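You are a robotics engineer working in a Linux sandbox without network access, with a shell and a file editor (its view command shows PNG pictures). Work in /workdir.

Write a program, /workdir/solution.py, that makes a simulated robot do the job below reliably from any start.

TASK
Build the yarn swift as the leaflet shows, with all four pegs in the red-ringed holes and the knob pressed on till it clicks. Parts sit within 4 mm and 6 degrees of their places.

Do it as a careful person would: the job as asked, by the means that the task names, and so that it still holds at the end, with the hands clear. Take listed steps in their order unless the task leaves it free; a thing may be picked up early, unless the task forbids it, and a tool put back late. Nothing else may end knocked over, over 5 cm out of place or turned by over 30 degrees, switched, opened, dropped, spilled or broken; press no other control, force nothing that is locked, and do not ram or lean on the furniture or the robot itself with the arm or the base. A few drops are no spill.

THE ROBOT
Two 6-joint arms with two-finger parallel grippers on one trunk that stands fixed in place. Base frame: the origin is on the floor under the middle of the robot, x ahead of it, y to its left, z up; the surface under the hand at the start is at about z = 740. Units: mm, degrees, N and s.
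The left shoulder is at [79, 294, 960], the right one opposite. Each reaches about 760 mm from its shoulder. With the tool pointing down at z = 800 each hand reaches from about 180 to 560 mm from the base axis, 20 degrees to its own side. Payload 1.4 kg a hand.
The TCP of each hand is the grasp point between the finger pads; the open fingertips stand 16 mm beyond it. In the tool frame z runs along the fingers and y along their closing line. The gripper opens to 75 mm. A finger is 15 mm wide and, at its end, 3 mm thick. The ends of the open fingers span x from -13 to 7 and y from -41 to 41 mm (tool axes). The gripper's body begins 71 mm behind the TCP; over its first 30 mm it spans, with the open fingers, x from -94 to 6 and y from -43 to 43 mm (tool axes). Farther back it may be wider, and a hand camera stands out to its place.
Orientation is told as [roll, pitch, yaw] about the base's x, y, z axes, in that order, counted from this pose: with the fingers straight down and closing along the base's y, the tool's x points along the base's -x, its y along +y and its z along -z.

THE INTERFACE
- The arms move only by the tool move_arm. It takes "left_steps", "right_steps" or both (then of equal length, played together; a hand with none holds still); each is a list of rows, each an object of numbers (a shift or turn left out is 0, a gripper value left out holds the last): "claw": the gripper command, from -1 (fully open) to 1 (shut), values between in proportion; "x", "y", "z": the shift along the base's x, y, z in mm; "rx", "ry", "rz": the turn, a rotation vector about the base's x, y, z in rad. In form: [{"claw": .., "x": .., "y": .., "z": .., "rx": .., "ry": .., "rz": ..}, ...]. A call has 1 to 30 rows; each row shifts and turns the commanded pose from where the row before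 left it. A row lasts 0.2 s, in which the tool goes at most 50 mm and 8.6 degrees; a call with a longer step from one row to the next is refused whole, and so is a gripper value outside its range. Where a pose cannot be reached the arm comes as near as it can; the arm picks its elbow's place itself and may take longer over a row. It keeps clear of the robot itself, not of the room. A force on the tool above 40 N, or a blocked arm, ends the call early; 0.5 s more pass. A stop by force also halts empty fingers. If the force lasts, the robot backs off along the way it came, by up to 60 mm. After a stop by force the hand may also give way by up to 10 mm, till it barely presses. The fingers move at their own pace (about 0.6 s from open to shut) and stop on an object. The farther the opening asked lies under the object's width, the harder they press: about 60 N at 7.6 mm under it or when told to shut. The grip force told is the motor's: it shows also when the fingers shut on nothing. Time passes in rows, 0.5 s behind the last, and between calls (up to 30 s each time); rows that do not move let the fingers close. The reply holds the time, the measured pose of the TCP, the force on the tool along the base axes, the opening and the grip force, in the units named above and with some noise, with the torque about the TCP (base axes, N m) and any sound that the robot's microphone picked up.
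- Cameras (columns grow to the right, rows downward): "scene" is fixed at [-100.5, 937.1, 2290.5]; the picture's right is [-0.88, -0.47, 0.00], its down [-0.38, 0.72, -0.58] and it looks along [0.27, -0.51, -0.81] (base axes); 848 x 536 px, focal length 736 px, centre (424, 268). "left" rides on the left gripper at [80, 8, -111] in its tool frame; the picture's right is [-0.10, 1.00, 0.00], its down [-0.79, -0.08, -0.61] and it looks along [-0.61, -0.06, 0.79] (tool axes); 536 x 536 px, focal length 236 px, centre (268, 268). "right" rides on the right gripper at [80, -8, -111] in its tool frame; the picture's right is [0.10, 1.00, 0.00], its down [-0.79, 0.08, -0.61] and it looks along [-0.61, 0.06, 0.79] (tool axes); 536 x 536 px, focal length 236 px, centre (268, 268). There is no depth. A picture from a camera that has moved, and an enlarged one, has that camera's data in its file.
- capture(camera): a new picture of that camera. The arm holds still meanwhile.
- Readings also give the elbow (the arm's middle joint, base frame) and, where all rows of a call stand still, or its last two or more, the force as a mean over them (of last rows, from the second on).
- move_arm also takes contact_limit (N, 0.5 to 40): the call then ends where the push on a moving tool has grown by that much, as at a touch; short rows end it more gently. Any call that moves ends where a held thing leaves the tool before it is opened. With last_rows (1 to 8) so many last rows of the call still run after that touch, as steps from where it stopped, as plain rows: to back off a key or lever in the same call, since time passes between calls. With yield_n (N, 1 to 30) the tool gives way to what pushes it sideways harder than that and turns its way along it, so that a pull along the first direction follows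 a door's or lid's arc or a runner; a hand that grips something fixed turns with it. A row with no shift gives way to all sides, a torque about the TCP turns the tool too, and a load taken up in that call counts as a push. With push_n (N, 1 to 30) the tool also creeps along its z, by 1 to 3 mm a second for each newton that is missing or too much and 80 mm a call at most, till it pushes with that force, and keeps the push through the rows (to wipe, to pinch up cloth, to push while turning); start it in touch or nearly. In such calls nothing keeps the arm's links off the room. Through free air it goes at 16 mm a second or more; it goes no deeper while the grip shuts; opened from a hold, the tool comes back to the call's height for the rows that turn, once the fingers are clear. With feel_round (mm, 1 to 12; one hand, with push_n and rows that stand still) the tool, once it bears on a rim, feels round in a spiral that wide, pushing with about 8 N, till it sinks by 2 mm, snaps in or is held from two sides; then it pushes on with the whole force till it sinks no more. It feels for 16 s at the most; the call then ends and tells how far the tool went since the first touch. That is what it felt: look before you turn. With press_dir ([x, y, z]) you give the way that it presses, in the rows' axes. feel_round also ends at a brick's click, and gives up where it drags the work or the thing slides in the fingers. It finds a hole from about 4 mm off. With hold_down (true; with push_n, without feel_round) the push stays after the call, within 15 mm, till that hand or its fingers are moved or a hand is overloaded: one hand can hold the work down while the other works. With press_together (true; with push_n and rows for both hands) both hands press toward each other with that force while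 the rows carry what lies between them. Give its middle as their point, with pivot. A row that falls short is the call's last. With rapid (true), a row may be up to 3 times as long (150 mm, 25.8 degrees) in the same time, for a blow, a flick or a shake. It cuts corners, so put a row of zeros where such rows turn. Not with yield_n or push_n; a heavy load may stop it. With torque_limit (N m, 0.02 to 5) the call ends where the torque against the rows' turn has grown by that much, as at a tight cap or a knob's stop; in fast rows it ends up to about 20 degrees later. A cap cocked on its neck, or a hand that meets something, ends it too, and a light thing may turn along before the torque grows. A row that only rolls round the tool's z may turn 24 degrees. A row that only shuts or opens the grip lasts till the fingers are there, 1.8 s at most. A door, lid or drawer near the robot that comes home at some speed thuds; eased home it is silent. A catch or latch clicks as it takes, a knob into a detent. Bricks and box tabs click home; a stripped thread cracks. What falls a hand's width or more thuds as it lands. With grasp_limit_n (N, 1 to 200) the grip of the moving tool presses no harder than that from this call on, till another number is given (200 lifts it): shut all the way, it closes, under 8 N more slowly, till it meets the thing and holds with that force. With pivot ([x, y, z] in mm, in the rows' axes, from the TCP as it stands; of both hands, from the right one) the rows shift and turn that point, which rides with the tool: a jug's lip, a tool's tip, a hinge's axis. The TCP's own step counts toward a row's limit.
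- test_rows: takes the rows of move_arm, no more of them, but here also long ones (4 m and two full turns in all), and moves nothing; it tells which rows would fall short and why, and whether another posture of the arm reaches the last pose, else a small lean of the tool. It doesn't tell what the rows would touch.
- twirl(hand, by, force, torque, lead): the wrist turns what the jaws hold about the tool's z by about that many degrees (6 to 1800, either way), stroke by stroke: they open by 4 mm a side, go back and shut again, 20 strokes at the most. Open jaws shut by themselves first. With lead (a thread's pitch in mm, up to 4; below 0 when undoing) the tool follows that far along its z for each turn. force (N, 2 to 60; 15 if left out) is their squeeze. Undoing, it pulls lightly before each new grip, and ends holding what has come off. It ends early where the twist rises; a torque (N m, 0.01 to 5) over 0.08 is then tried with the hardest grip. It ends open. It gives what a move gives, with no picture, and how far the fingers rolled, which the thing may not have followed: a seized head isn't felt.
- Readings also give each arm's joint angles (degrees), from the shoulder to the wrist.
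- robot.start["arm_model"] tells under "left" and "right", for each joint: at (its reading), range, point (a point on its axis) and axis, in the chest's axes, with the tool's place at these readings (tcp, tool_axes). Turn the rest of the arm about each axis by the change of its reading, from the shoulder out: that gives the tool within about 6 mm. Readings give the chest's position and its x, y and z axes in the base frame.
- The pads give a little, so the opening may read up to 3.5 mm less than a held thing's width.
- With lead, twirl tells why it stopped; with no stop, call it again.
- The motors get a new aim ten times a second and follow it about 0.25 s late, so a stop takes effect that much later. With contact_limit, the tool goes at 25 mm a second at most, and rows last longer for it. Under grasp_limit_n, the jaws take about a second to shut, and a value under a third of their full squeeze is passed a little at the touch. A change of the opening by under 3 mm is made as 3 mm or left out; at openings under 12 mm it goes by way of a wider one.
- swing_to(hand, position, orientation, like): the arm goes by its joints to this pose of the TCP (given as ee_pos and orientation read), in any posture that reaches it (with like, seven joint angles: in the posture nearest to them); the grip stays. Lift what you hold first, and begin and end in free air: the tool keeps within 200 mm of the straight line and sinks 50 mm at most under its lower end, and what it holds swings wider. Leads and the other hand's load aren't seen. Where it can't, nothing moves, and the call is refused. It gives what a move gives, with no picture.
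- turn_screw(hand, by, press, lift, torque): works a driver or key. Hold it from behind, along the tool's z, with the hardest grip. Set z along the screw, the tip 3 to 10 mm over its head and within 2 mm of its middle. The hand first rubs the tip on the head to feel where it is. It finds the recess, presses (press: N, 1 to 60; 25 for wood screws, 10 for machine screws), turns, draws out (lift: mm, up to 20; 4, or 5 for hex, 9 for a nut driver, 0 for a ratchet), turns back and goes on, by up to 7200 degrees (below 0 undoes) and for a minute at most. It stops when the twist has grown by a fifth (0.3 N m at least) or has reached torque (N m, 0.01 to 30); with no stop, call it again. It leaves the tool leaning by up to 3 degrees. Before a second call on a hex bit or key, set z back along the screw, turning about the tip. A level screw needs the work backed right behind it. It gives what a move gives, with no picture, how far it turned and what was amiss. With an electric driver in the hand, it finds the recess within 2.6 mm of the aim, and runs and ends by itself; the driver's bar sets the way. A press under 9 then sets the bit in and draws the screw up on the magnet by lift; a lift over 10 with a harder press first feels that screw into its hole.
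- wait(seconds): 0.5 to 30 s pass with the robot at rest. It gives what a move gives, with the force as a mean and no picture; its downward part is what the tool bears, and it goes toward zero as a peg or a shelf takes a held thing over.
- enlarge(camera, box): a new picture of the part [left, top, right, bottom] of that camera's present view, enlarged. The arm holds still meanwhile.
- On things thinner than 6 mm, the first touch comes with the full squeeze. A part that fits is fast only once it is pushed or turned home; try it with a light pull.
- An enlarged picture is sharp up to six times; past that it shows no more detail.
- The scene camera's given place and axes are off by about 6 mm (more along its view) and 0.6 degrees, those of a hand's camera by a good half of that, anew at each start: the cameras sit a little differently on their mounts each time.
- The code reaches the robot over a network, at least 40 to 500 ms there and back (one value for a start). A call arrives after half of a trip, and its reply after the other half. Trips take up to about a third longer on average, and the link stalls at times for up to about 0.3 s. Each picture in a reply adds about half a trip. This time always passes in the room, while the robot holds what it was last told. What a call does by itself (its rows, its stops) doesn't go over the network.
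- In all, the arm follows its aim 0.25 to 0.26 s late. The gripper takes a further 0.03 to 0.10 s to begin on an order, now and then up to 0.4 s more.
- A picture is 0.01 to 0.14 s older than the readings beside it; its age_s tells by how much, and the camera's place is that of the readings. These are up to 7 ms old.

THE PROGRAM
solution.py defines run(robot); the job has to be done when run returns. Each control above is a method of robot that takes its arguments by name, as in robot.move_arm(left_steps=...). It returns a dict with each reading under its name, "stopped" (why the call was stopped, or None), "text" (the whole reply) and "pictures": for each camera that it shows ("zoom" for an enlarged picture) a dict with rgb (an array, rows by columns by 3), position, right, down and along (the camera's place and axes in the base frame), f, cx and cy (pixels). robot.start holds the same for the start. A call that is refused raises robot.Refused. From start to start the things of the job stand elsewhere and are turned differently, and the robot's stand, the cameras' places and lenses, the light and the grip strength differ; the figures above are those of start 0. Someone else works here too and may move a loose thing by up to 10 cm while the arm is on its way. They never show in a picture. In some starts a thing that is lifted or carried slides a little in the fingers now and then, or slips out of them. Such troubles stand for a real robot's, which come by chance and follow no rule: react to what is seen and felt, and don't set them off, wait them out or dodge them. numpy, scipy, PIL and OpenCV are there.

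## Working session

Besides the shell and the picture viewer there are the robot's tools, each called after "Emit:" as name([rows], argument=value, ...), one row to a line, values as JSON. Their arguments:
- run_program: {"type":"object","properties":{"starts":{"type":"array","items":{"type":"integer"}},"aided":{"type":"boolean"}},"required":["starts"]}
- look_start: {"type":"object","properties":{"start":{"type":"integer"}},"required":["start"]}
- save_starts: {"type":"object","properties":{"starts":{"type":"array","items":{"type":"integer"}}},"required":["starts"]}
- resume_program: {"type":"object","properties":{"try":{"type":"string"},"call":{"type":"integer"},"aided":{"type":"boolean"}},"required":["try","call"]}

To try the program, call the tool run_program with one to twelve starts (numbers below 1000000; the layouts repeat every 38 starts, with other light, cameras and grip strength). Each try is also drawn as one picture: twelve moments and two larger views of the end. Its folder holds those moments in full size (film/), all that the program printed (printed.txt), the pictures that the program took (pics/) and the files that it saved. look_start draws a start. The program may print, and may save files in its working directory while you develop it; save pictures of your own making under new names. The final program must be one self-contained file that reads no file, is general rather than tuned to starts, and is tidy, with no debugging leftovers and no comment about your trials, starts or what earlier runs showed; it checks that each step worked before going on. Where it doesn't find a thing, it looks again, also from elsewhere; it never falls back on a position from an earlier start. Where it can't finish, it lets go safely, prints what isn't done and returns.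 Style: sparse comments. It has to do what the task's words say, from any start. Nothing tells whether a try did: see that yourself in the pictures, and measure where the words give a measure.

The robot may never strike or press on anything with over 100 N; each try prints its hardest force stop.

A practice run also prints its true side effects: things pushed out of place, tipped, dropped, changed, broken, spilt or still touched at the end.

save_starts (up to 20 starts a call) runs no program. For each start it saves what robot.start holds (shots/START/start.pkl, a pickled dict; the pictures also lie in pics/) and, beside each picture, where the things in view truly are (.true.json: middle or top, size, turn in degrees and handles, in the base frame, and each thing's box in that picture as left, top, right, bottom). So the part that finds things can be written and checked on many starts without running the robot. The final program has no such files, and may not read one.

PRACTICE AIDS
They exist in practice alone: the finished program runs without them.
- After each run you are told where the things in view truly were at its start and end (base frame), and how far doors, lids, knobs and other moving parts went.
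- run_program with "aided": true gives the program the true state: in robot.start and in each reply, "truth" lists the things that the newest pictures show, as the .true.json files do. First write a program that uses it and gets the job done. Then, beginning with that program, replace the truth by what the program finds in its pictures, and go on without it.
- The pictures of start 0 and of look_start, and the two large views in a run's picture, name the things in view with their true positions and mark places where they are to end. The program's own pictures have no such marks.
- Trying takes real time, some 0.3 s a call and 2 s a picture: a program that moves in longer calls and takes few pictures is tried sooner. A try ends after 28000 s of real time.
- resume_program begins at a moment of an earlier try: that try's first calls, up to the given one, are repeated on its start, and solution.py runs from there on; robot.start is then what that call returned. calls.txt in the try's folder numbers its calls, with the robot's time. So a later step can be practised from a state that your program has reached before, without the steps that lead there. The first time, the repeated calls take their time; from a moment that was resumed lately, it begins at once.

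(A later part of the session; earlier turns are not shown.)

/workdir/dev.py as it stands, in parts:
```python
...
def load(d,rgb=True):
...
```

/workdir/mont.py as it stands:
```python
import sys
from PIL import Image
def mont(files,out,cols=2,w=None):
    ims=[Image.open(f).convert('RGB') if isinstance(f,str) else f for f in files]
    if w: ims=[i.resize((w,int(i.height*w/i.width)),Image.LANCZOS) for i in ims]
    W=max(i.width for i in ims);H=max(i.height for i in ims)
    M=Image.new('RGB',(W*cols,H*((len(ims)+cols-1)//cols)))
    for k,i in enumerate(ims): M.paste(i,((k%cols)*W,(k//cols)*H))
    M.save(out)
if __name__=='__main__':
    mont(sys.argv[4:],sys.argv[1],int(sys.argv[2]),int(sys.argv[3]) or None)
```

View /workdir/runs/017_start17/film.png

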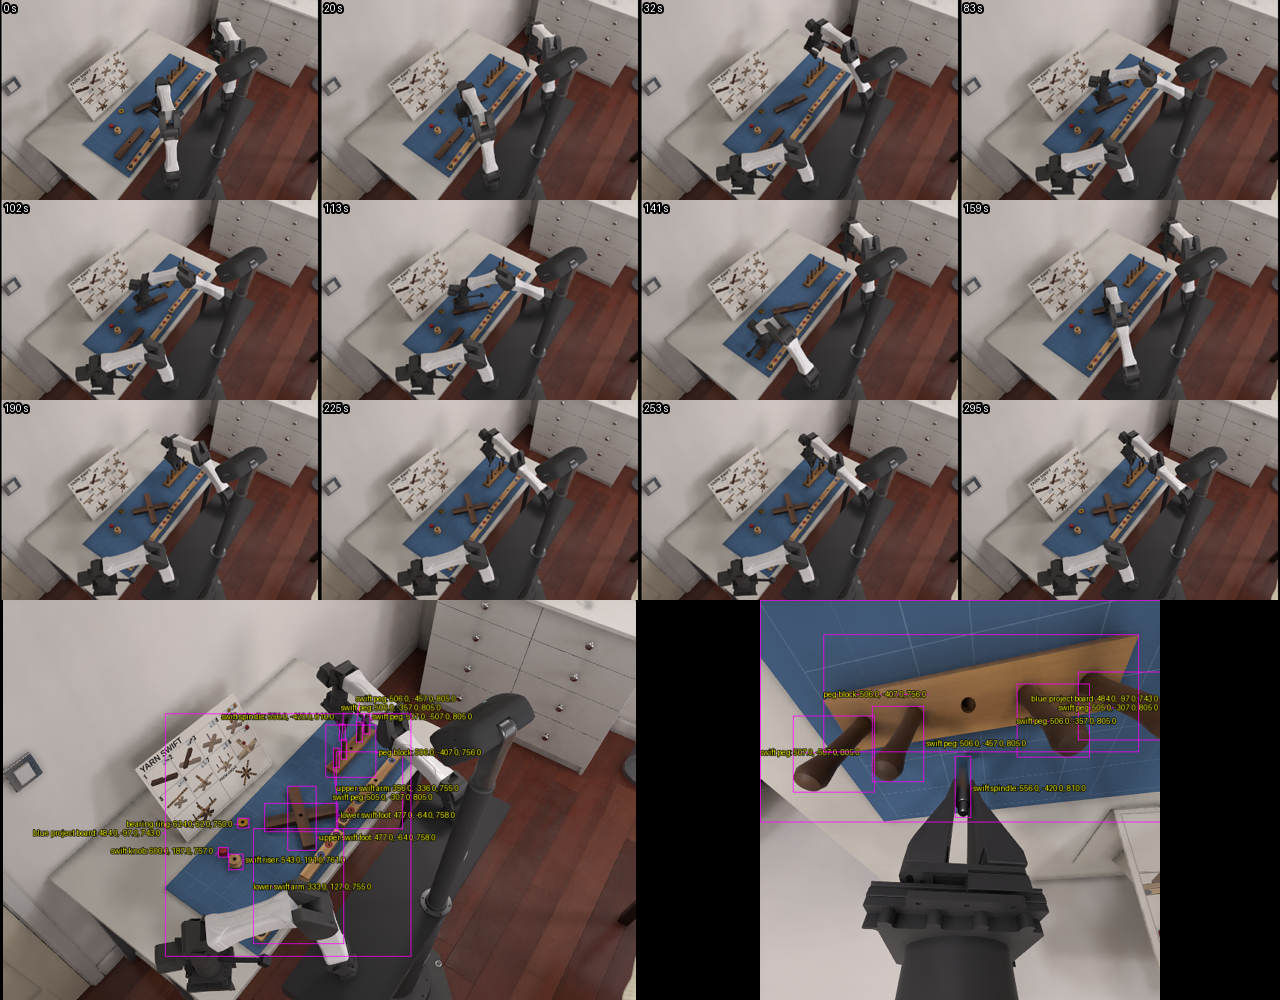

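```bash
cd /workdir && python - <<'E'
from dev import *
A=[]
for d in sorted(glob.glob('runs/01[5-7]_start*')):
    log,notes=pickle.load(open(d+'/rec.pkl','rb'))
    for i,(n,a,r) in enumerate(log):
        for h in ('left','right'):
            if h+'_steps' in a and h+'_ee_pos' in r:
                A.append((d,i,h,np.array(r[h+'_joint angles'])[[0,1,3,4,5,6]],np.array(r[h+'_wrist_torque']),np.array(r[h+'_contact_force']),np.array(r[h+'_ee_pos'])))
Q=np.array([a[3] for a in A])
print(Q.min(0),Q.max(0))
for a in A:
    if a[3][3]>72 and abs(a[3][5])<6 and np.random.rand()<.1: print(a[0][5:],a[1],a[2],a[3],a[4])
print('low elbow')
for a in A:
    if a[3][2]<47 and 'start17' not in a[0]: print(a[0][5:],a[1],a[2],a[3],a[4],a[5])
print('torque')
for a in A:
    if np.abs(a[4]).max()>.8 : print(a[0][5:],a[1],a[2],a[3],a[4],a[5],a[6])
E
```

```text
[ -49.1  -16.    28.4   -6.7   55.6 -110.1] [ 67.2  77.2 153.9  88.3 117.6 105.4]
015_start0 149 right [35.5 49.  60.  72.5 90.5  5.1] [ 0.05 -0.05 -0.02]
015_start7 7 left [25.7 32.3 64.8 73.3 91.8  5.5] [-0.09 -0.01 -0.07]
015_start7 514 left [31.8 69.8 41.7 83.  90.1  1.5] [-0.05  0.06  0.1 ]
015_start9 324 left [29.1 32.7 64.1 75.8 91.1  5.4] [ 0.02  0.08 -0.09]
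015_start9 360 left [29.2 32.7 63.8 75.9 91.   5.4] [-0.02  0.07 -0.08]
016_start16 478 right [59.6 45.5 45.2 74.1 88.   2.7] [ 0.02 -0.05 -0.05]
016_start16 586 right [26.1 33.6 56.1 76.  89.6  5.9] [0.03 0.05 0.05]
016_start22 77 right [-44.3   8.9  96.4  75.1  90.2  -5.9] [-0.02  0.    0.05]
016_start22 329 right [-43.9   8.6  97.   74.8  89.9  -4.5] [-0.02  0.01  0.01]
016_start22 341 right [-43.9   8.6  97.   74.8  89.9  -4.5] [ 0.02  0.02 -0.01]
016_start6 282 right [25.  33.9 55.9 77.1 90.9  4.2] [-0.04  0.05  0.06]
016_start6 317 left [26.6 34.2 54.9 76.6 92.1  5.7] [ 0.01  0.01 -0.05]
016_start6 493 left [26.5 34.3 54.5 76.9 92.1  5.9] [ 0.02  0.04 -0.05]
016_start9 389 right [15.3 47.4 41.  82.  88.  -3.3] [ 0.06 -0.05  0.02]
016_start9 428 right [19.9 20.1 88.8 73.5 87.9  2.1] [ 0.03 -0.03 -0.03]
017_start11 373 right [57.4 26.  74.8 78.4 89.7  2.5] [ 0.02 -0.03 -0.02]
017_start13 381 right [40.4 25.2 77.1 79.5 91.1 -5.9] [ 0.01 -0.03 -0.03]
017_start22 29 right [-43.3  32.7  64.7  82.7  89.5   5.1] [-0.08  0.04  0.03]
017_start23 420 right [61.1 34.5 61.5 85.5 87.7 -5.3] [ 0.04 -0.01  0.  ]
017_start6 486 right [24.7 34.7 55.4 77.3 91.1  3.9] [0.03 0.06 0.05]
low elbow
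015_start0 44 left [ -0.5  65.5  45.2  80.4  98.8 -31.4] [ 0.04 -0.04  0.02] [ 1.   0.1 -2.3]
015_start0 45 left [  6.9  65.6  40.8  74.4 102.9 104.8] [-0.03  0.07 -0.01] [ 1.6 -0.7  1.8]
015_start0 48 left [  7.2  66.   43.1  72.2 102.8 105.4] [ 0.03  0.04 -0.03] [-0.7  1.   1.5]
015_start0 49 left [  7.2  66.   44.1  72.4 102.8 105.4] [ 0.01 -0.04  0.02] [0.2 0.4 0. ]
015_start0 50 left [  6.9  67.4  46.3  67.3 102.8 105.2] [0.01 0.07 0.02] [-0.9 -0.6  1.8]
015_start0 53 left [  7.   67.3  46.7  67.4 102.9 105.2] [ 0.03 -0.04  0.01] [-7.1  1.3  0.2]
015_start0 55 left [  7.   67.4  46.5  67.4 102.9 105.2] [-0.03  0.   -0.03] [-1.9  0.7  0. ]
015_start0 57 left [  7.   66.7  43.4  72.4 102.8 105.2] [ 0.03 -0.04  0.01] [-0.2 -0.8 -4.3]
015_start0 58 left [  6.9  66.5  41.9  75.  102.8 105.2] [ 0.02 -0.02  0.03] [ 0.1 -0.9 -4.1]
015_start0 65 left [45.6 64.5 45.8 56.6 93.8 13. ] [-0.03  0.    0.04] [-1.7  1.6 -4.2]
015_start0 67 left [45.6 64.3 41.4 61.5 93.8 13. ] [-0.03 -0.06  0.  ] [-1.5  2.  -2.6]
015_start0 117 right [  4.1  54.9  46.9  79.9  90.7 -12.2] [ 0.04  0.04 -0.03] [5.9 0.6 1. ]
015_start0 127 right [  4.   53.6  29.7  87.4  90.7 -12. ] [ 0.02 -0.02 -0.04] [-1.7  0.2 -3.3]
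015_start0 199 left [46.5 50.6 46.7 69.4 93.7 13.8] [-0.02 -0.05  0.  ] [-4.9  5.8 -2. ]
015_start0 235 left [47.4 56.9 42.1 67.7 92.7 -0.1] [-0.03 -0.05  0.01] [-4.3  3.9 -0.9]
015_start0 246 left [ 47.1  54.4  41.7  68.8 111.7  58. ] [-0.08 -0.07 -0.05] [-6.8  8.7 -4.4]
015_start0 262 left [ 47.1  59.5  44.4  64.3 112.3  57.7] [-0.04  0.02  0.  ] [-0.7  0.2 -0.3]
015_start0 276 left [ 46.8  54.5  46.1  64.2 111.8  57.6] [-0.02 -0.06  0.01] [-2.8  5.  -2.3]
015_start0 332 right [ 26.5  53.   40.2  54.8  79.6 -15.8] [-0.02 -0.08 -0.03] [-7.9 -3.8 -4.7]
015_start0 334 right [ 26.6  55.2  32.2  62.2  79.7 -15.9] [ 0.04 -0.04  0.  ] [-6.9 -3.6 -2.4]
015_start0 381 right [ 18.8  59.9  35.5  86.4  90.9 -42.2] [ 0.02 -0.03 -0.05] [ 1.1 -0.3  2. ]
015_start0 384 right [ 18.9  59.3  38.6  83.9  90.7 -42.2] [-0.05  0.03 -0.03] [8.6 2.  1. ]
015_start0 385 right [ 18.8  59.8  36.9  84.5  90.7 -42.1] [ 0.   -0.01  0.03] [-4.7 -2.3 -2.2]
015_start0 386 right [ 18.7  59.4  38.   84.1  90.7 -42.1] [-0.05 -0.02  0.  ] [3.9 1.4 1.5]
015_start0 391 right [ 18.8  59.2  46.5  77.2  90.7 -42.1] [ 0.03 -0.01 -0.03] [ 0.9  0.  -2.1]
015_start0 392 right [ 18.8  57.6  31.8  86.4  90.7 -42.2] [0.04 0.01 0.  ] [ 2.6  1.5 -1.1]
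015_start3 209 right [ 3.5 55.9 45.  81.  89.7 -9.9] [ 0.05  0.05 -0.05] [5.5 1.1 1.6]
015_start3 218 right [ 3.3 52.8 31.8 86.3 89.9 -9.6] [-0.02 -0.1   0.01] [-1.8  0.  -2.7]
015_start3 304 left [ 41.7  56.   38.2  77.4 100.1  59.9] [-0.06 -0.07 -0.07] [-7.2  7.7 -3.5]
015_start3 307 left [41.5 58.5 41.9 73.2 98.  59.6] [ 0.06 -0.01  0.03] [-2.1  2.8 -0.4]
015_start3 309 left [41.2 58.6 41.5 73.1 98.1 59.6] [-0.03 -0.04  0.  ] [-1.7 -0.2 -1.5]
015_start3 310 left [41.3 58.5 41.4 73.8 98.1 59.6] [ 0.   -0.08  0.  ] [-3.2  4.6 -3.2]
015_start3 311 left [41.3 58.6 41.4 73.8 98.1 59.6] [ 0.04 -0.05  0.03] [ 1.8 -1.9  0.6]
015_start3 312 left [41.3 58.5 45.  69.7 97.8 59.6] [ 0.11 -0.05  0.03] [ 7.5 -6.3 -1.4]
015_start3 314 left [41.4 58.4 45.2 69.7 98.  59.6] [ 0.   -0.05 -0.01] [ 7.7 -7.7 -0.9]
015_start3 315 left [41.4 57.9 45.3 69.7 98.  59.6] [-0.03 -0.03  0.  ] [ 1.9 -1.8 -2.9]
015_start3 323 left [41.3 58.  43.8 71.7 98.  59.6] [-0.06 -0.02  0.01] [-0.5  0.5 -2.8]
015_start3 325 left [41.2 58.4 37.9 76.6 98.  59.6] [-0.06 -0.08 -0.01] [-7.7  5.9 -1.4]
015_start3 394 right [ 28.9  52.   41.2  54.7  80.  -11.3] [ 0.05 -0.08 -0.03] [-8.3 -3.5 -3.2]
015_start3 396 right [ 28.9  53.1  33.8  60.1  80.  -11.3] [ 0.03 -0.06  0.  ] [-9.4 -4.3 -3.3]
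015_start3 482 left [-23.7  64.3  46.6  54.3  71.9 -48.2] [-0.01 -0.04  0.  ] [-1.6 -0.3 -2.6]
015_start7 69 left [37.8 62.4 45.2 73.8 90.1 96.1] [ 0.12 -0.03 -0.07] [-7.3  5.8 -1.1]
015_start7 70 left [38.1 63.1 44.9 72.7 90.1 98.6] [ 0.08 -0.02 -0.08] [-2.7  2.8 -0.5]
015_start7 214 left [37.9 62.3 46.7 73.1 90.4 98. ] [-0.03 -0.03 -0.01] [-0.4  0.7 -2.1]
015_start7 226 right [ -3.1  54.7  30.1  85.   88.7 -15.3] [-0.07 -0.21 -0.04] [-5.2 -0.1 -2.2]
015_start7 247 left [ -9.9  62.1  34.9  72.1  71.7 -52.5] [ 0.04 -0.05  0.  ] [-6.3 -1.5 -1.3]
015_start7 270 left [-12.8  67.9  37.6  53.1  85.8 -11.7] [0.05 0.07 0.06] [-8.7 -1.7 -0.6]
015_start7 273 left [-12.6  69.4  38.8  51.1  85.7 -11.6] [ 0.04  0.   -0.02] [-2.6 -0.2  1.2]
015_start7 274 left [-12.7  69.3  38.9  51.   85.8 -11.6] [-0.04  0.05 -0.02] [ 3.5  0.9 -1.3]
015_start7 275 left [-12.6  70.9  42.5  44.7  85.7 -11.6] [0.03 0.09 0.01] [0.5 0.5 2.1]
015_start7 277 left [-12.6  70.8  43.3  44.4  85.8 -11.6] [-0.01  0.02 -0.01] [-0.9  0.3  1.6]
015_start7 278 left [-12.6  71.1  42.8  44.6  85.8 -11.6] [-0.03  0.02  0.  ] [-9.3 -1.9  1.2]
015_start7 280 left [-12.6  71.2  41.7  44.6  85.8 -11.6] [ 0.01  0.   -0.01] [-4.1 -1.3  0.8]
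015_start7 282 left [-12.7  70.2  39.2  48.6  85.8 -11.6] [ 0.03 -0.09 -0.03] [-0.5 -0.2 -2.9]
015_start7 283 left [-12.7  70.2  37.1  51.   85.8 -11.6] [-0.02 -0.04  0.01] [-1.5  1.1 -2.8]
015_start7 458 right [49.7 44.8 46.2 74.4 86.1 -6.8] [ 0.03 -0.05 -0.06] [-5.2 -7.6 -3.3]
015_start7 460 right [49.7 46.4 40.1 78.7 86.2 -6.8] [ 0.06 -0.07  0.01] [-5.4 -6.7 -3.7]
015_start7 470 right [ 0.4 51.9 39.9 86.2 89.  18.4] [ 0.04 -0.14  0.07] [-9.2 -0.6 -3.2]
015_start7 483 right [ 9.  53.5 46.6 78.9 88.4 -3.6] [-0.05  0.08 -0.01] [8.4 2.  1.2]
015_start7 493 right [ 9.  54.2 36.3 85.6 88.8 -3.2] [ 0.   -0.13  0.  ] [-7.  -1.7 -2.2]
015_start7 511 left [32.  69.4 40.  85.  89.8  2. ] [ 0.05 -0.01 -0.05] [-0.9  0.7  1.1]
015_start7 514 left [31.8 69.8 41.7 83.  90.1  1.5] [-0.05  0.06  0.1 ] [-0.9 -0.6  1.4]
015_start7 515 left [31.8 71.3 44.5 78.2 90.2  1.6] [-0.03  0.03 -0.04] [ 0.3 -0.6  1.7]
015_start7 517 left [31.8 71.5 44.4 78.3 90.3  1.8] [-0.08 -0.07 -0.04] [-1.7  1.5  2.7]
015_start7 519 left [31.8 70.  41.7 83.  90.2  1.7] [-0.09 -0.07 -0.02] [-1.2  0.2 -2.7]
015_start7 520 left [31.8 69.8 31.7 87.7 90.1  1.7] [0.03 0.02 0.03] [-4.6  3.7 -0.4]
015_start7 521 left [  55.9   56.5   40.9   81.1  100.9 -109.6] [-0.05  0.04  0.05] [ 1.5 -0.3 -1.3]
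015_start7 537 left [  55.7   56.2   40.9   81.3  101.4 -109.9] [ 0.   -0.05  0.  ] [-4.8  9.  -1.9]
015_start9 23 left [ 4.  50.5 33.  85.6 92.8 10. ] [-0.06  0.09 -0.08] [-4.1  0.5 -0.9]
015_start9 32 right [-3.7 49.8 36.  80.7 90.6  5.9] [0.03 0.02 0.03] [-9.   0.1 -2.4]
015_start9 63 left [ 4.2 49.1 35.8 83.9 92.7 10.1] [-0.07  0.06 -0.02] [-3.1  0.8  0.7]
015_start9 72 right [-3.8 49.8 35.9 80.9 90.4  5.8] [0.04 0.07 0.06] [-9.3  0.5 -3.3]
015_start9 99 left [13.1 64.  43.5 65.3 95.4 28.1] [-0.05  0.08 -0.05] [-0.3  0.7  1.8]
015_start9 102 left [12.8 65.9 45.  63.9 95.5 27.7] [-0.06  0.03  0.02] [-1.3  0.   2. ]
015_start9 110 left [12.8 66.4 46.7 63.5 95.3 27.8] [ 0.03 -0.05 -0.01] [-0.1 -0.7 -3.3]
015_start9 111 left [12.8 65.3 41.6 71.1 95.4 27.7] [ 0.02 -0.09  0.02] [-2.2  0.3 -4.4]
015_start9 130 left [-17.6  57.8  29.7  86.6  81.  -49.8] [ 0.04  0.08 -0.03] [7.5 2.6 0.3]
015_start9 211 right [ 9.9 57.2 43.7 80.9 87.4 -8.6] [-0.04  0.03  0.03] [ 5.5 -0.3  0.9]
015_start9 214 right [ 9.9 56.9 46.7 77.5 87.7 -8.7] [ 0.03  0.08 -0.04] [6.7 0.1 1.3]
015_start9 220 right [ 9.6 51.9 31.9 86.3 87.7 -8.7] [ 0.   -0.03 -0.02] [ 0.5  0.5 -3.1]
015_start9 227 right [34.5 57.2 29.5 88.3 87.9 61.7] [ 0.06  0.04 -0.03] [-7.8 -4.7 -3.6]
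015_start9 245 right [35.  57.  31.4 86.7 87.7 47.4] [-0.05  0.02 -0.04] [ 2.2  2.6 -1.7]
015_start9 263 right [35.2 57.6 31.1 86.8 87.8 47.4] [ 0.02 -0.03 -0.07] [-0.9 -1.2 -3.2]
015_start9 281 right [35.  58.  31.  87.1 87.7 47.4] [0.04 0.   0.  ] [-1.4 -1.2 -2.3]
015_start9 299 right [35.1 57.2 31.8 86.7 87.6 47.6] [ 0.03 -0.04 -0.07] [-0.5 -0.8 -3.1]
015_start9 317 right [35.4 58.2 28.9 88.1 87.6 47.6] [ 0.01 -0.04 -0.07] [-1.5 -1.4 -3. ]
015_start9 335 right [35.2 58.2 28.8 88.2 87.6 47.7] [ 0.05 -0.02 -0.05] [-2.6  0.2 -2.6]
015_start9 353 right [35.2 58.3 29.9 87.6 87.6 47.5] [ 0.   -0.07 -0.03] [-1.  -0.2 -3.9]
015_start9 371 right [35.  57.4 31.8 86.5 87.6 47.3] [ 0.02 -0.05 -0.04] [ 1.7  1.  -2.4]
015_start9 389 right [35.2 57.5 31.3 86.8 87.6 47.7] [ 0.04 -0.01 -0.02] [ 0.5  0.3 -3.3]
015_start9 407 right [35.2 57.3 31.5 86.7 87.5 47.6] [ 0.   -0.02 -0.04] [ 4.2  2.1 -1.3]
016_start1 200 left [38.3 56.9 38.8 85.1 86.6 40. ] [ 0.   -0.06 -0.06] [-9.5  6.6 -2.1]
016_start1 217 left [38.3 55.4 46.5 79.7 86.8 39.9] [-0.01 -0.06  0.05] [ 0.9  0.1 -3.1]
016_start1 228 left [41.8 53.3 44.2 70.8 86.1 -1. ] [-0.09 -0.01 -0.03] [-7.7  7.8 -4.2]
016_start1 304 right [ 40.2  53.6  45.6  44.1  78.9 -12.2] [0.   0.06 0.04] [7.  5.4 0. ]
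016_start1 329 right [ 40.4  53.5  45.9  43.2  79.7 -12.3] [ 0.07 -0.01  0.  ] [-7.7 -5.1 -1.7]
016_start1 344 right [ 40.   55.1  32.7  54.2  79.3 -12.3] [ 0.   -0.04 -0.05] [-7.  -5.8 -2.2]
016_start1 376 right [ 22.3  45.8  41.6  79.7  83.1 -32.5] [ 0.03 -0.04 -0.01] [-8.5 -2.5 -5. ]
016_start16 77 left [41.6 63.9 45.3 62.3 91.9 25.1] [-0.01 -0.15  0.04] [-7.9  6.3 -1.7]
016_start16 79 left [41.7 63.8 45.1 62.3 92.4 25.4] [ 0.01 -0.04 -0.01] [-1.7  1.7 -1.2]
016_start16 80 left [41.7 64.  44.2 62.  92.8 25.3] [-0.03 -0.08 -0.04] [-7.   6.6 -2.1]
016_start16 81 left [41.7 63.9 44.1 62.6 92.7 25.6] [ 0.   -0.03  0.02] [-2.3  1.7 -2.1]
016_start16 82 left [41.7 63.9 44.1 62.6 92.8 25.6] [-0.03 -0.03  0.02] [-0.4  0.2 -1.3]
016_start16 83 left [41.7 63.9 43.9 63.2 92.7 25.6] [ 0.   -0.02  0.01] [-1.3  1.2 -1.4]
016_start16 84 left [41.6 63.9 43.8 62.9 92.7 25.6] [-0.02 -0.06  0.  ] [-3.9  3.3 -1.5]
016_start16 85 left [41.6 64.  43.7 62.6 92.8 25.6] [-0.06 -0.05  0.03] [-3.9  4.1 -2.8]
016_start16 87 left [41.2 65.8 41.5 65.  91.6 25.6] [-0.02 -0.18  0.03] [-8.   6.9 -1.3]
016_start16 88 left [41.2 65.7 41.3 64.6 91.5 25.4] [-0.01 -0.02 -0.01] [-0.6  1.2 -1.1]
016_start16 89 left [41.2 65.9 40.8 64.9 90.9 25.4] [-0.08 -0.08  0.02] [-5.8  5.6 -2.9]
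016_start16 90 left [41.1 65.8 41.  64.7 91.3 25.4] [-0.08 -0.05  0.  ] [-4.1  4.2 -2.4]
016_start16 91 left [41.1 65.9 40.7 65.3 91.3 25.3] [-0.06 -0.07  0.  ] [-6.3  5.8 -2.1]
016_start16 93 left [41.2 67.6 40.8 65.3 91.2 25.3] [0.01 0.01 0.03] [-2.9  2.8  0.9]
016_start16 95 left [41.2 69.  39.5 66.  91.2 25.3] [-0.05 -0.13 -0.01] [-7.7  6.2  2. ]
016_start16 97 left [41.1 67.2 39.5 65.9 91.2 25.4] [ 0.02 -0.06  0.  ] [ 1.8 -1.4 -3.6]
016_start16 122 left [42.3 63.3 46.6 61.  94.4 25.9] [-0.05 -0.08  0.  ] [-7.8  8.1 -2.2]
016_start16 124 left [42.2 63.1 46.8 61.  94.7 25.9] [-0.01 -0.05  0.02] [ 2.4 -1.8 -1.6]
016_start16 126 left [42.3 65.  46.7 61.2 94.7 25.9] [-0.02 -0.09  0.03] [-6.4  4.4 -1.5]
016_start16 128 left [42.3 65.2 46.8 61.1 94.7 25.9] [0.04 0.01 0.01] [-3.   2.6  2.8]
016_start16 130 left [42.2 62.2 46.8 61.  94.6 26. ] [-0.02 -0.07  0.01] [ 3.  -1.8 -3. ]
016_start16 138 left [42.3 63.2 46.6 61.5 94.6 25.7] [-0.07 -0.1  -0.03] [-6.9  6.8 -1.6]
016_start16 139 left [42.4 63.1 46.7 61.5 94.6 25.7] [-0.04 -0.07 -0.03] [ 0.5  0.8 -1.1]
016_start16 140 left [42.4 63.1 46.7 61.4 94.6 25.7] [-0.04 -0.1  -0.02] [ 1.5 -0.5 -2. ]
016_start16 141 left [42.4 63.1 46.8 61.  94.6 25.7] [-0.06 -0.13  0.  ] [-1.2  1.5 -1.5]
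016_start16 142 left [42.4 63.2 46.7 61.1 94.6 25.7] [-0.04 -0.1  -0.04] [-2.9  3.1 -2.1]
016_start16 143 left [42.3 63.1 46.7 61.4 94.6 25.7] [-0.06 -0.05  0.01] [-2.1  2.1 -1.4]
016_start16 144 left [42.3 63.2 46.6 61.8 94.6 25.7] [-0.06 -0.07  0.01] [-5.9  4.7 -2.1]
016_start16 145 left [42.4 63.2 46.5 61.7 94.6 25.7] [-0.08 -0.07 -0.04] [-5.1  4.  -1.7]
016_start16 147 left [42.4 63.2 46.4 61.6 94.8 25.7] [-0.01 -0.02 -0.02] [-1.2  2.6 -2.2]
016_start16 148 left [42.4 63.1 46.5 60.9 94.8 25.7] [ 0.01 -0.02 -0.01] [ 3.  -2.3 -0.6]
016_start16 149 left [42.3 63.2 46.4 61.2 94.8 25.7] [-0.08 -0.08 -0.01] [-2.1  1.8 -1.4]
016_start16 150 left [42.3 63.2 46.4 61.2 94.8 25.7] [-0.06 -0.08 -0.01] [-0.9  1.5 -1.5]
016_start16 151 left [42.4 63.2 46.4 61.2 94.8 25.7] [-0.03 -0.04  0.01] [-2.9  3.  -1.3]
016_start16 152 left [42.4 63.2 46.4 61.3 94.6 25.7] [-0.07 -0.03  0.03] [-1.8  3.  -0.8]
016_start16 153 left [42.4 63.1 46.5 61.1 94.5 25.7] [-0.02 -0.06  0.03] [ 1.5 -1.4 -1.4]
016_start16 155 left [42.3 63.1 46.5 61.2 94.8 25.7] [-0.04 -0.1  -0.03] [-1.4  0.4 -1.4]
016_start16 156 left [42.3 63.1 46.7 61.4 94.8 25.7] [-0.07 -0.07  0.  ] [ 0.1  0.4 -1.2]
016_start16 157 left [42.4 63.1 46.9 61.4 94.8 25.7] [-0.04 -0.09 -0.02] [-1.5  3.  -1.6]
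016_start16 172 left [42.3 64.  45.5 62.4 94.8 25.6] [-0.07 -0.09  0.05] [-6.9  7.4 -2.4]
016_start16 174 left [42.3 63.8 45.7 62.3 94.9 25.7] [ 0.03 -0.02  0.  ] [ 3.4 -3.8 -0.2]
016_start16 175 left [42.3 63.9 45.6 62.2 95.  25.7] [-0.07 -0.04  0.01] [-2.4  2.4 -0.9]
016_start16 176 left [42.3 63.9 45.6 62.2 95.  25.7] [-0.03 -0.06 -0.01] [-3.   2.1 -1.5]
016_start16 177 left [42.4 63.9 45.5 62.1 95.  25.7] [-0.06 -0.1  -0.01] [-5.4  3.9 -1.6]
016_start16 179 left [42.5 65.4 45.5 62.2 95.  25.7] [-0.01 -0.04  0.03] [-4.4  4.5 -0.9]
016_start16 181 left [42.4 66.  45.5 62.2 95.  25.7] [0.01 0.01 0.  ] [-5.6  6.   2.4]
016_start16 183 left [42.4 63.4 45.5 62.1 95.  25.7] [-0.06 -0.05  0.02] [ 2.6 -1.8 -3.1]
016_start16 186 left [42.4 63.4 46.  62.  94.9 25.4] [ 0.05 -0.04  0.05] [ 4.  -3.7 -0.6]
016_start16 188 left [42.4 64.5 46.1 61.9 95.  25.4] [ 0.01 -0.03  0.02] [-0.3  0.5  0.5]
016_start16 190 left [42.3 63.1 46.  62.  95.  25.4] [-0.04 -0.08  0.03] [ 1.2 -1.5 -3. ]
< truncated lines 171-637 >
...9.8  62.1  87.7 -14.6] [-0.05 -0.01  0.01] [-6.9  8.  -2.3]
017_start23 64 left [ 49.1  67.6  39.8  61.6  87.7 -14.6] [-0.09 -0.09  0.01] [-4.4  4.9 -1.4]
017_start23 65 left [ 49.1  67.7  40.1  61.4  87.7 -14.6] [-0.03 -0.02  0.  ] [ 0.4 -0.2 -1. ]
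017_start23 66 left [ 49.1  67.7  40.5  60.9  87.7 -14.6] [-0.09 -0.03  0.  ] [-2.6  2.9 -1.3]
017_start23 67 left [ 49.1  67.7  39.8  61.5  87.7 -14.6] [-0.08 -0.02 -0.01] [-1.1  2.1 -0.6]
017_start23 68 left [ 49.1  67.7  40.3  61.3  87.7 -14.6] [-0.03 -0.03 -0.01] [-4.1  3.5 -1.9]
017_start23 69 left [ 49.1  68.   40.4  60.7  87.7 -14.6] [-0.05 -0.05  0.01] [ 1.6 -0.5 -1. ]
017_start23 71 left [ 49.2  65.8  43.7  59.5  87.8 -14.6] [-0.03  0.   -0.03] [ 5.7 -7.6 -2.1]
017_start23 72 left [ 49.2  65.8  44.1  59.4  87.3 -14.6] [-0.08 -0.02 -0.03] [-2.   2.  -1.4]
017_start23 73 left [ 49.1  65.7  44.3  58.4  87.2 -14.6] [-0.09 -0.04  0.03] [-3.   3.6 -0.4]
017_start23 75 left [ 49.1  65.5  43.8  59.4  87.4 -14.6] [-0.16  0.   -0.01] [ 3.9 -4.6 -2.9]
017_start23 76 left [ 49.1  65.4  43.8  59.6  87.6 -14.6] [-0.11 -0.01  0.04] [-4.5  5.3 -2.2]
017_start23 77 left [ 49.1  65.4  43.8  59.6  87.8 -14.6] [-0.13 -0.05 -0.01] [-4.2  4.9 -1.3]
017_start23 78 left [ 49.2  65.4  43.7  59.5  87.8 -14.6] [-0.12 -0.05 -0.02] [-6.5  6.  -2.5]
017_start23 79 left [ 49.2  65.4  42.9  60.5  87.6 -14.6] [-0.06  0.02 -0.02] [-1.1  2.4 -2. ]
017_start23 80 left [ 49.1  65.6  43.   60.3  87.6 -14.6] [-0.08  0.02  0.01] [ 2.7 -3.9 -0.6]
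017_start23 81 left [ 49.1  65.3  43.   60.3  87.5 -14.6] [-0.13 -0.07  0.01] [-5.2  6.5 -2.1]
017_start23 82 left [ 49.1  65.4  43.7  59.5  87.5 -14.6] [-0.12 -0.04 -0.01] [-5.4  7.1 -1.9]
017_start23 84 left [ 49.2  67.9  43.5  59.5  87.6 -14.6] [-0.07 -0.01 -0.03] [-4.   4.3  0.4]
017_start23 86 left [ 49.3  68.4  43.2  59.6  87.6 -14.6] [ 0.12  0.21 -0.03] [-3.5  4.1  4. ]
017_start23 88 left [ 49.2  65.1  42.7  60.   87.7 -14.6] [-0.06  0.   -0.02] [ 3.3 -3.2 -3. ]
017_start23 91 left [ 49.3  65.3  43.1  59.5  88.  -14.5] [-0.03  0.04 -0.08] [ 5.6 -6.6 -1.6]
017_start23 93 left [ 49.2  65.2  43.4  59.8  87.6 -14.6] [-0.08 -0.01 -0.02] [-3.3  3.8 -2.1]
017_start23 95 left [ 49.1  67.4  42.1  60.6  87.5 -14.6] [0.15 0.1  0.  ] [-4.6  4.8  3.3]
017_start23 97 left [ 49.2  66.5  41.7  60.8  87.5 -14.6] [-0.09 -0.05  0.02] [ 2.7 -2.2 -3.9]
017_start23 100 left [ 49.3  64.7  45.5  57.6  87.9 -14.5] [-0.05  0.05 -0.04] [ 7.2 -7.4 -1. ]
017_start23 102 left [ 49.3  64.6  46.   58.1  87.8 -14.6] [-0.08 -0.05 -0.01] [-3.5  5.4 -2.1]
017_start23 103 left [ 49.3  64.6  46.   57.8  87.8 -14.6] [-0.11 -0.04 -0.01] [-5.1  5.9 -1. ]
017_start23 105 left [ 49.3  64.6  44.7  58.9  87.8 -14.6] [-0.06 -0.02 -0.02] [-2.2  2.5 -1.4]
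017_start23 107 left [ 49.3  64.9  46.8  57.9  87.8 -14.6] [ 0.   -0.02 -0.03] [ 4.2 -5.1 -2.4]
017_start23 108 left [ 49.2  64.5  46.6  57.7  87.8 -14.6] [-0.02 -0.01 -0.02] [ 0.9 -0.4 -4.1]
017_start23 109 left [ 49.3  64.3  46.3  57.8  87.9 -14.6] [-0.1  -0.03 -0.02] [ 2.  -2.4 -3. ]
017_start23 110 left [ 49.3  64.2  46.4  57.8  87.8 -14.6] [-0.09  0.   -0.01] [-1.   1.8 -0.7]
017_start23 111 left [ 49.3  64.1  46.7  57.4  87.8 -14.6] [-0.04 -0.01  0.01] [-4.7  6.4 -2.2]
017_start23 112 left [ 49.3  64.1  46.5  57.2  87.8 -14.6] [-0.11 -0.04  0.05] [-6.3  6.5 -2.1]
017_start23 113 left [ 49.3  64.2  45.9  57.4  87.8 -14.6] [-0.05 -0.04  0.  ] [ 2.3 -2.6 -0.1]
017_start23 114 left [ 49.3  64.3  46.5  57.1  87.8 -14.6] [-0.12 -0.03 -0.02] [ 0.2 -0.4 -0.9]
017_start23 115 left [ 49.3  64.1  46.6  57.4  87.8 -14.6] [-0.12 -0.03 -0.01] [-4.8  6.7 -1. ]
017_start23 116 left [ 49.3  64.2  46.9  57.1  87.8 -14.6] [-0.1  -0.07 -0.04] [-3.   3.2 -2.6]
017_start23 118 left [ 49.3  64.   46.3  57.7  87.9 -13.8] [-0.07 -0.06 -0.07] [ 2.1 -1.5 -3. ]
017_start23 119 left [ 49.3  64.2  46.1  58.1  88.  -14.1] [-0.08 -0.01 -0.05] [-0.2 -0.9 -0.9]
017_start23 120 left [ 49.3  64.   46.7  57.6  87.9 -14.1] [-0.15 -0.04 -0.02] [-4.4  5.2 -2.4]
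017_start23 121 left [ 49.3  64.1  46.2  57.9  87.9 -14.1] [-0.1  -0.01 -0.02] [ 0.6 -0.9 -1.4]
017_start23 122 left [ 49.3  64.1  46.2  57.9  87.9 -14.1] [-0.07 -0.02  0.02] [ 0.8 -0.9 -2.4]
017_start23 123 left [ 49.3  64.2  46.   57.9  87.7 -14.1] [-0.03  0.04 -0.02] [ 3.9 -3.7 -1.5]
017_start23 126 left [ 49.3  64.   45.6  57.8  87.8 -14.1] [-0.1   0.    0.02] [-0.9  1.9 -1.7]
017_start23 127 left [ 49.3  64.1  46.6  57.8  87.7 -14.1] [-0.08 -0.02  0.01] [ 0.8  0.6 -2.1]
017_start23 128 left [ 49.3  64.   46.7  57.5  87.9 -14.1] [-0.12 -0.09 -0.03] [-3.6  4.1 -1.9]
017_start23 129 left [ 49.3  64.   46.1  57.9  87.9 -14.1] [-0.09  0.02  0.01] [-2.1  3.1 -1.7]
017_start23 130 left [ 49.3  64.1  46.4  57.8  88.  -14.1] [-0.05  0.01 -0.03] [ 3.2 -3.7 -0.7]
017_start23 131 left [ 49.3  64.1  46.7  57.4  88.  -14.1] [-0.08 -0.03 -0.01] [ 1.3 -1.9 -0.9]
017_start23 132 left [ 49.3  64.2  46.5  57.7  88.  -14.1] [-0.08  0.03 -0.03] [ 1.7 -2.  -1.4]
017_start23 134 left [ 49.4  64.1  46.8  57.5  87.7 -14.1] [-0.08 -0.01  0.03] [-0.5  3.1 -0.7]
017_start23 135 left [ 49.3  64.   46.8  57.4  87.7 -14.1] [-0.16 -0.03 -0.03] [-3.5  2.8 -2.5]
017_start23 136 left [ 49.3  65.3  46.8  57.2  87.6 -14.1] [-0.03  0.    0.  ] [-0.5  0.6  0. ]
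017_start23 138 left [ 49.4  66.7  46.5  57.1  87.7 -14.1] [ 0.09  0.14 -0.01] [-3.7  3.9  3.2]
017_start23 140 left [ 49.3  62.9  45.8  57.4  87.8 -14.1] [-0.1   0.   -0.02] [ 4.3 -4.3 -1.9]
017_start23 250 left [42.  51.5 44.9 80.1 86.8 37.7] [-0.04 -0.03  0.05] [-6.8  5.6 -2.1]
017_start23 329 right [28.8 53.5 46.8 85.9 82.  53.3] [ 0.03 -0.06  0.  ] [-5.  -2.4 -3.1]
017_start23 392 right [ 21.6  49.9  39.5  73.9  71.2 -41.7] [ 0.03 -0.03 -0.01] [-9.1 -3.5 -2.9]
017_start23 394 right [ 21.6  52.   32.1  79.   71.2 -41.7] [ 0.03 -0.02  0.  ] [-8.7 -3.  -4.1]
017_start4 21 left [ 31.1  66.1  45.7  31.1  81.  -13.1] [0.05 0.07 0.05] [-9.   4.5  1. ]
017_start4 29 left [ 30.7  67.9  46.9  27.9  81.2 -13. ] [-0.09 -0.12  0.  ] [-1.1  0.6 -4.3]
017_start4 30 left [ 30.7  67.3  45.6  29.7  81.2 -13. ] [-0.06 -0.13 -0.02] [-0.5  0.3 -3.1]
017_start4 105 right [  0.9  52.2  32.4  79.1  88.4 -14.7] [-0.02 -0.63  0.04] [-9.8 -0.3 -6. ]
017_start4 121 left [-13.   62.5  46.4  60.6  68.3 -71.6] [0.02 0.05 0.  ] [-9.4 -2.3 -0.1]
017_start4 124 left [-13.   64.9  45.8  59.8  68.1 -71.9] [0.01 0.03 0.06] [-9.  -2.2 -0.7]
017_start4 125 left [-13.1  64.8  45.5  60.   68.1 -71.9] [-0.03  0.06 -0.01] [ 7.7  2.9 -0.3]
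017_start4 134 left [-13.2  65.2  46.7  57.5  67.8 -71.9] [ 0.02 -0.05  0.02] [-1.6 -0.6 -2.9]
017_start4 189 left [  3.4  68.4  43.1  60.   68.1 -69.7] [0.04 0.06 0.02] [ 2.  -0.8  1.1]
017_start4 192 left [  3.9  68.4  44.1  57.5  68.  -69.8] [0.04 0.09 0.04] [ 5.7  1.  -1.2]
017_start4 193 left [  4.   68.9  45.5  55.7  68.  -69.8] [0.02 0.   0.04] [2.3 1.  4.2]
017_start4 195 left [  4.   69.2  44.7  54.3  68.  -69.7] [ 0.02  0.05 -0.03] [-8.8  0.   1.4]
017_start4 196 left [  4.   69.2  44.9  54.5  68.  -69.8] [-0.03  0.11  0.04] [6.5 0.8 1.7]
017_start4 198 left [  4.1  69.1  45.1  55.   67.8 -69.7] [-0.03  0.04  0.02] [6.2 0.8 1.3]
017_start4 200 left [  4.   67.5  42.3  59.7  67.8 -69.7] [ 0.01 -0.06  0.03] [-2.3 -0.1 -3.4]
017_start4 303 right [ 38.3  52.7  41.9  71.6  82.3 -32.4] [ 0.08 -0.03  0.01] [-6.3 -6.  -2.1]
017_start4 325 right [44.4 52.3 39.1 47.8 90.1  3. ] [ 0.08 -0.04 -0.05] [-6.5 -6.3 -2.9]
017_start4 327 right [44.5 54.4 31.9 53.  90.2  3. ] [ 0.06 -0.06 -0.01] [-6.9 -6.6 -2.8]
017_start4 356 right [ 18.1  48.6  44.8  52.1  67.1 -32.4] [ 0.03 -0.07  0.03] [-9.6 -2.4 -3.9]
017_start4 358 right [ 18.   49.   40.2  55.8  67.  -32.4] [ 0.06 -0.09  0.02] [-8.8 -2.9 -3.9]
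017_start4 368 right [ -5.1  50.6  41.9  81.6  88.3 -20.7] [ 0.   -0.28  0.02] [-10.1   0.7  -3.9]
017_start4 399 right [-13.7  56.4  31.9  78.9  88.3   0.8] [-0.16 -0.61  0.01] [-10.7   3.4  -4.5]
017_start6 79 left [25.2 72.8 32.5 78.1 86.3 14.2] [ 0.   -0.13  0.04] [-8.7  3.3 -1.6]
017_start6 81 left [25.3 72.8 32.  77.6 86.9 14.9] [-0.01 -0.12  0.  ] [-5.3  2.6 -1.8]
017_start6 82 left [25.3 73.  31.9 77.7 87.5 14.9] [ 0.   -0.04 -0.01] [ 3.9 -0.1 -1.8]
017_start6 83 left [25.3 72.6 31.5 78.1 87.4 14.9] [-0.06 -0.12  0.01] [-6.9  3.2 -1.2]
017_start6 84 left [25.3 73.1 31.2 78.9 87.  14.9] [ 0.01 -0.01  0.  ] [ 1.4 -0.7  0.6]
017_start6 85 left [25.2 72.8 30.9 78.5 87.2 14.9] [-0.04 -0.07 -0.01] [-2.2  1.9 -1.1]
017_start6 86 left [25.3 72.9 32.2 78.4 87.4 14.9] [ 0.   -0.05  0.02] [-1.4  1.2 -1.2]
017_start6 87 left [25.3 72.9 30.4 78.8 87.2 14.9] [-0.01 -0.03 -0.01] [ 1.4 -0.5 -2.3]
017_start6 89 left [25.3 73.9 33.  79.4 86.7 14.9] [0.06 0.03 0.  ] [-8.2  4.4  1.6]
017_start6 91 left [25.2 72.6 33.9 79.5 86.7 14.9] [-0.02 -0.11  0.01] [-0.6 -0.3 -3.3]
017_start6 94 left [24.9 67.5 43.7 72.1 86.2 16. ] [ 0.07 -0.06 -0.04] [ 8.9 -3.9 -2.7]
017_start6 96 left [24.7 67.1 42.9 73.  86.2 16. ] [-0.02 -0.12 -0.01] [-2.   0.2 -3.2]
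017_start6 97 left [24.8 67.2 43.2 72.5 86.5 15.9] [-0.02 -0.02  0.01] [-3.3  1.1 -1.9]
017_start6 98 left [24.7 67.2 42.8 72.1 86.4 15.9] [-0.02 -0.14  0.  ] [-5.5  2.1 -1.2]
017_start6 99 left [24.7 67.1 41.9 72.4 86.6 15.9] [-0.06 -0.11  0.03] [-6.9  2.7 -1.4]
017_start6 100 left [24.8 67.3 42.6 72.8 86.6 15.9] [-0.06 -0.06  0.  ] [ 5.1 -2.8 -1.1]
017_start6 101 left [24.7 67.2 42.9 72.3 86.6 15.9] [-0.02 -0.09 -0.02] [-0.3  0.2 -1.5]
017_start6 102 left [24.7 67.2 43.  72.1 86.4 15.9] [-0.05 -0.09  0.04] [-4.5  2.6 -2.8]
017_start6 103 left [24.7 67.2 42.7 72.3 86.4 15.9] [-0.05 -0.07  0.01] [ 1.6 -0.1 -1.5]
017_start6 105 left [24.8 67.2 42.3 72.8 86.5 15.9] [-0.01 -0.04  0.02] [ 1.6 -0.9 -1.2]
017_start6 106 left [24.7 67.2 42.4 72.8 86.4 15.9] [-0.05 -0.07 -0.03] [ 0.9 -0.5 -1.1]
017_start6 107 left [24.7 67.3 42.6 72.5 86.3 15.9] [-0.04 -0.02  0.03] [ 5.1 -2.8 -0.3]
017_start6 108 left [24.7 67.1 42.7 73.2 86.3 15.9] [-0.02 -0.07  0.02] [-6.4  3.3 -1.5]
017_start6 109 left [24.7 67.2 42.5 72.5 86.3 15.9] [-0.02 -0.09  0.  ] [ 2.1 -1.2 -1.5]
017_start6 110 left [24.7 67.2 42.9 72.3 86.3 15.9] [-0.03 -0.11  0.02] [-0.2 -0.6 -1.8]
017_start6 111 left [24.7 67.2 43.5 72.  86.3 15.9] [-0.04 -0.11 -0.01] [-4.9  2.8 -3.7]
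017_start6 113 left [24.7 67.2 43.1 72.2 86.2 15.9] [-0.02 -0.05  0.04] [-6.6  2.8 -1.6]
017_start6 114 left [24.7 67.2 42.7 72.3 86.2 15.9] [-0.03 -0.06  0.02] [ 1.3 -1.2 -2. ]
017_start6 115 left [24.7 67.2 42.9 72.9 86.3 15.9] [-0.03 -0.02 -0.01] [-2.   1.4 -1.8]
017_start6 116 left [24.7 67.2 42.8 72.4 86.2 15.9] [0.   0.   0.02] [ 2.3 -1.2 -1.4]
017_start6 117 left [24.7 67.1 42.6 73.  86.2 15.9] [-0.04 -0.05 -0.01] [-4.9  2.8 -2.1]
017_start6 118 left [24.7 67.2 42.5 73.  86.2 15.9] [-0.03 -0.04  0.04] [-3.5  2.7 -2.5]
017_start6 119 left [24.7 67.1 42.5 72.6 86.2 15.9] [ 0.   -0.13 -0.01] [-5.   1.8 -1.3]
017_start6 121 left [24.6 68.4 42.7 72.6 86.1 15.9] [0.06 0.06 0.02] [-4.1  1.3  2. ]
017_start6 123 left [24.6 66.3 43.4 72.6 86.1 15.9] [0.   0.01 0.02] [ 8.3 -4.3 -2.8]
017_start6 126 left [24.9 66.9 43.8 72.4 86.3 16. ] [-0.06 -0.09 -0.04] [-7.8  4.6 -1. ]
017_start6 128 left [24.8 67.1 43.5 71.4 86.1 16. ] [-0.01 -0.06 -0.05] [ 2.  -0.6 -0.3]
017_start6 129 left [24.9 67.  43.7 71.5 86.1 16. ] [-0.03 -0.08  0.  ] [-7.   3.1 -1.7]
017_start6 130 left [24.8 67.  43.6 72.1 85.9 16. ] [-0.01 -0.02  0.  ] [-0.6  0.6 -1.2]
017_start6 131 left [24.9 67.  43.4 72.  86.1 16. ] [ 0.  -0.1  0. ] [-8.7  3.9 -1.9]
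017_start6 133 left [24.9 67.2 43.9 72.3 86.1 16. ] [-0.01 -0.01  0.01] [ 3.9 -2.4 -1.9]
017_start6 148 left [25.  65.9 44.1 72.6 86.4 16.3] [-0.02 -0.1   0.04] [-6.7  2.4 -1.8]
017_start6 149 left [25.1 65.8 42.7 73.  86.4 16.3] [-0.01 -0.07 -0.01] [-2.6  0.7 -1.4]
017_start6 151 left [25.1 66.5 44.1 73.  86.2 16.3] [ 0.02 -0.11 -0.01] [0.1 0.8 0.6]
017_start6 152 left [25.1 66.7 44.9 72.  86.3 16.3] [-0.03 -0.05  0.01] [ 4.4 -1.9 -1.8]
017_start6 153 left [25.1 66.8 45.2 71.8 86.3 16.3] [-0.02 -0.04  0.  ] [-2.2  0.3  0.3]
017_start6 155 left [25.1 68.9 44.7 72.2 86.1 16.3] [ 0.   -0.25  0.03] [-8.   3.5  1.4]
017_start6 198 left [-23.2  66.   39.7  61.1  95.8  22.1] [-0.04  0.07 -0.05] [-3.4 -0.5  1.7]
017_start6 201 left [-23.1  66.3  41.8  58.3  95.8  22.1] [-0.01  0.05  0.02] [1.5 0.7 2.4]
017_start6 202 left [-23.2  66.4  43.5  58.1  95.8  22.2] [ 0.02  0.   -0.03] [ 0.4  0.  -0.4]
017_start6 203 left [-23.2  66.2  42.7  58.1  95.8  22.2] [-0.01  0.03 -0.01] [-4.3 -1.5 -1. ]
017_start6 204 left [-23.1  67.9  45.6  52.5  95.8  22. ] [-0.04  0.04  0.02] [0.5 0.8 1.2]
017_start6 207 left [-23.2  67.7  46.9  51.8  95.8  22. ] [ 0.01 -0.03  0.  ] [-5.5 -3.   1.1]
017_start6 209 left [-23.2  67.8  46.7  52.2  95.8  22. ] [ 0.01  0.02 -0.02] [0.5 0.  2.2]
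017_start6 211 left [-23.2  66.3  44.3  56.7  95.7  22.1] [ 0.03 -0.02 -0.02] [ 0.   0.7 -2.2]
017_start6 212 left [-23.2  66.   43.2  58.9  95.7  22.1] [ 0.06 -0.04  0.03] [-0.8 -0.3 -3.1]
017_start6 310 right [50.  51.5 46.7 69.5 92.1 11.4] [0.03 0.04 0.02] [-6.  -7.9 -3.4]
017_start6 345 left [ 45.1  52.1  39.2  65.  102.4  28.7] [-0.06 -0.05  0.05] [-7.5  6.8 -3.6]
017_start6 361 left [  7.9  46.8  45.5  78.5  64.7 -73.7] [0.01 0.   0.04] [-7.4  1.  -2.9]
017_start6 363 left [  7.9  48.7  37.4  84.5  64.7 -73.8] [ 0.06 -0.03  0.03] [-8.6  1.2 -3.4]
017_start6 364 left [47.5 61.2 32.3 60.6 91.5  3. ] [ 0.04  0.11 -0.03] [-0.9  1.5  0.5]
017_start6 367 left [47.4 63.9 30.3 60.  91.4  3.2] [ 0.03  0.   -0.06] [-2.2  3.7  0.1]
017_start6 368 left [47.4 63.  32.4 60.4 91.4  3.1] [0.04 0.   0.  ] [ 7.1 -6.4 -0.3]
017_start6 369 left [47.3 62.3 30.9 60.2 91.4  3.1] [-0.02 -0.02  0.01] [-5.1  5.2 -1.4]
017_start6 370 left [47.6 61.9 45.5 45.6 91.5  3.5] [ 0.06  0.03 -0.04] [ 0.9 -0.5  2.2]
017_start6 372 left [47.6 61.9 45.8 45.4 91.5  3.6] [ 0.05  0.04 -0.03] [-2.3  2.6  3.8]
017_start6 374 left [47.4 61.2 41.6 50.8 91.4  3.4] [-0.05 -0.06  0.03] [-0.2  0.3 -2.7]
017_start6 375 left [47.2 59.3 30.  67.1 91.3  3.3] [-0.04 -0.04  0.03] [-0.7 -0.2 -2.2]
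017_start6 418 right [ 30.7  50.8  38.2  67.9  80.8 -22.1] [ 0.05 -0.05  0.02] [-8.9 -5.2 -3.4]
017_start8 105 left [-26.6  63.6  42.7  69.6  79.5 -85.7] [0.04 0.06 0.03] [-8.2 -3.  -0.6]
017_start8 108 left [-26.2  64.3  45.8  67.5  79.4 -85.9] [0.01 0.09 0.05] [1.  1.5 2.3]
017_start8 113 left [-26.3  65.3  46.7  66.1  79.3 -85.8] [ 0.02 -0.04 -0.02] [ 0.2 -0.2 -3.3]
017_start8 114 left [-26.2  63.9  46.3  67.8  79.3 -85.8] [ 0.02 -0.02  0.01] [-4.  -1.5 -2.4]
017_start8 214 left [ 58.5  56.1  31.5  80.8  86.3 -19.1] [0.06 0.02 0.01] [ 1.2 -0.4 -1.9]
017_start8 263 left [ 13.5  51.4  40.   59.6  65.5 -39.3] [-0.05 -0.03 -0.01] [-10.    2.6  -1.9]
017_start8 265 left [ 13.4  53.4  32.4  65.2  65.5 -39.3] [-0.04 -0.07 -0.01] [-8.4  2.2 -3. ]
017_start8 329 right [ 29.7  48.5  39.6  74.5  86.4 -17.7] [ 0.01 -0.06 -0.01] [-8.3 -4.3 -3.3]
017_start8 331 right [ 29.7  50.2  32.7  79.2  86.3 -17.7] [ 0.   -0.04  0.  ] [-8.4 -5.  -2.6]
torque
017_start17 83 right [-14.3  48.9  36.2  65.   92.    1.9] [-0.46 -1.62  0.05] [-13.9   3.5 -10.4] [ 581.7 -437.9  984.2]
```

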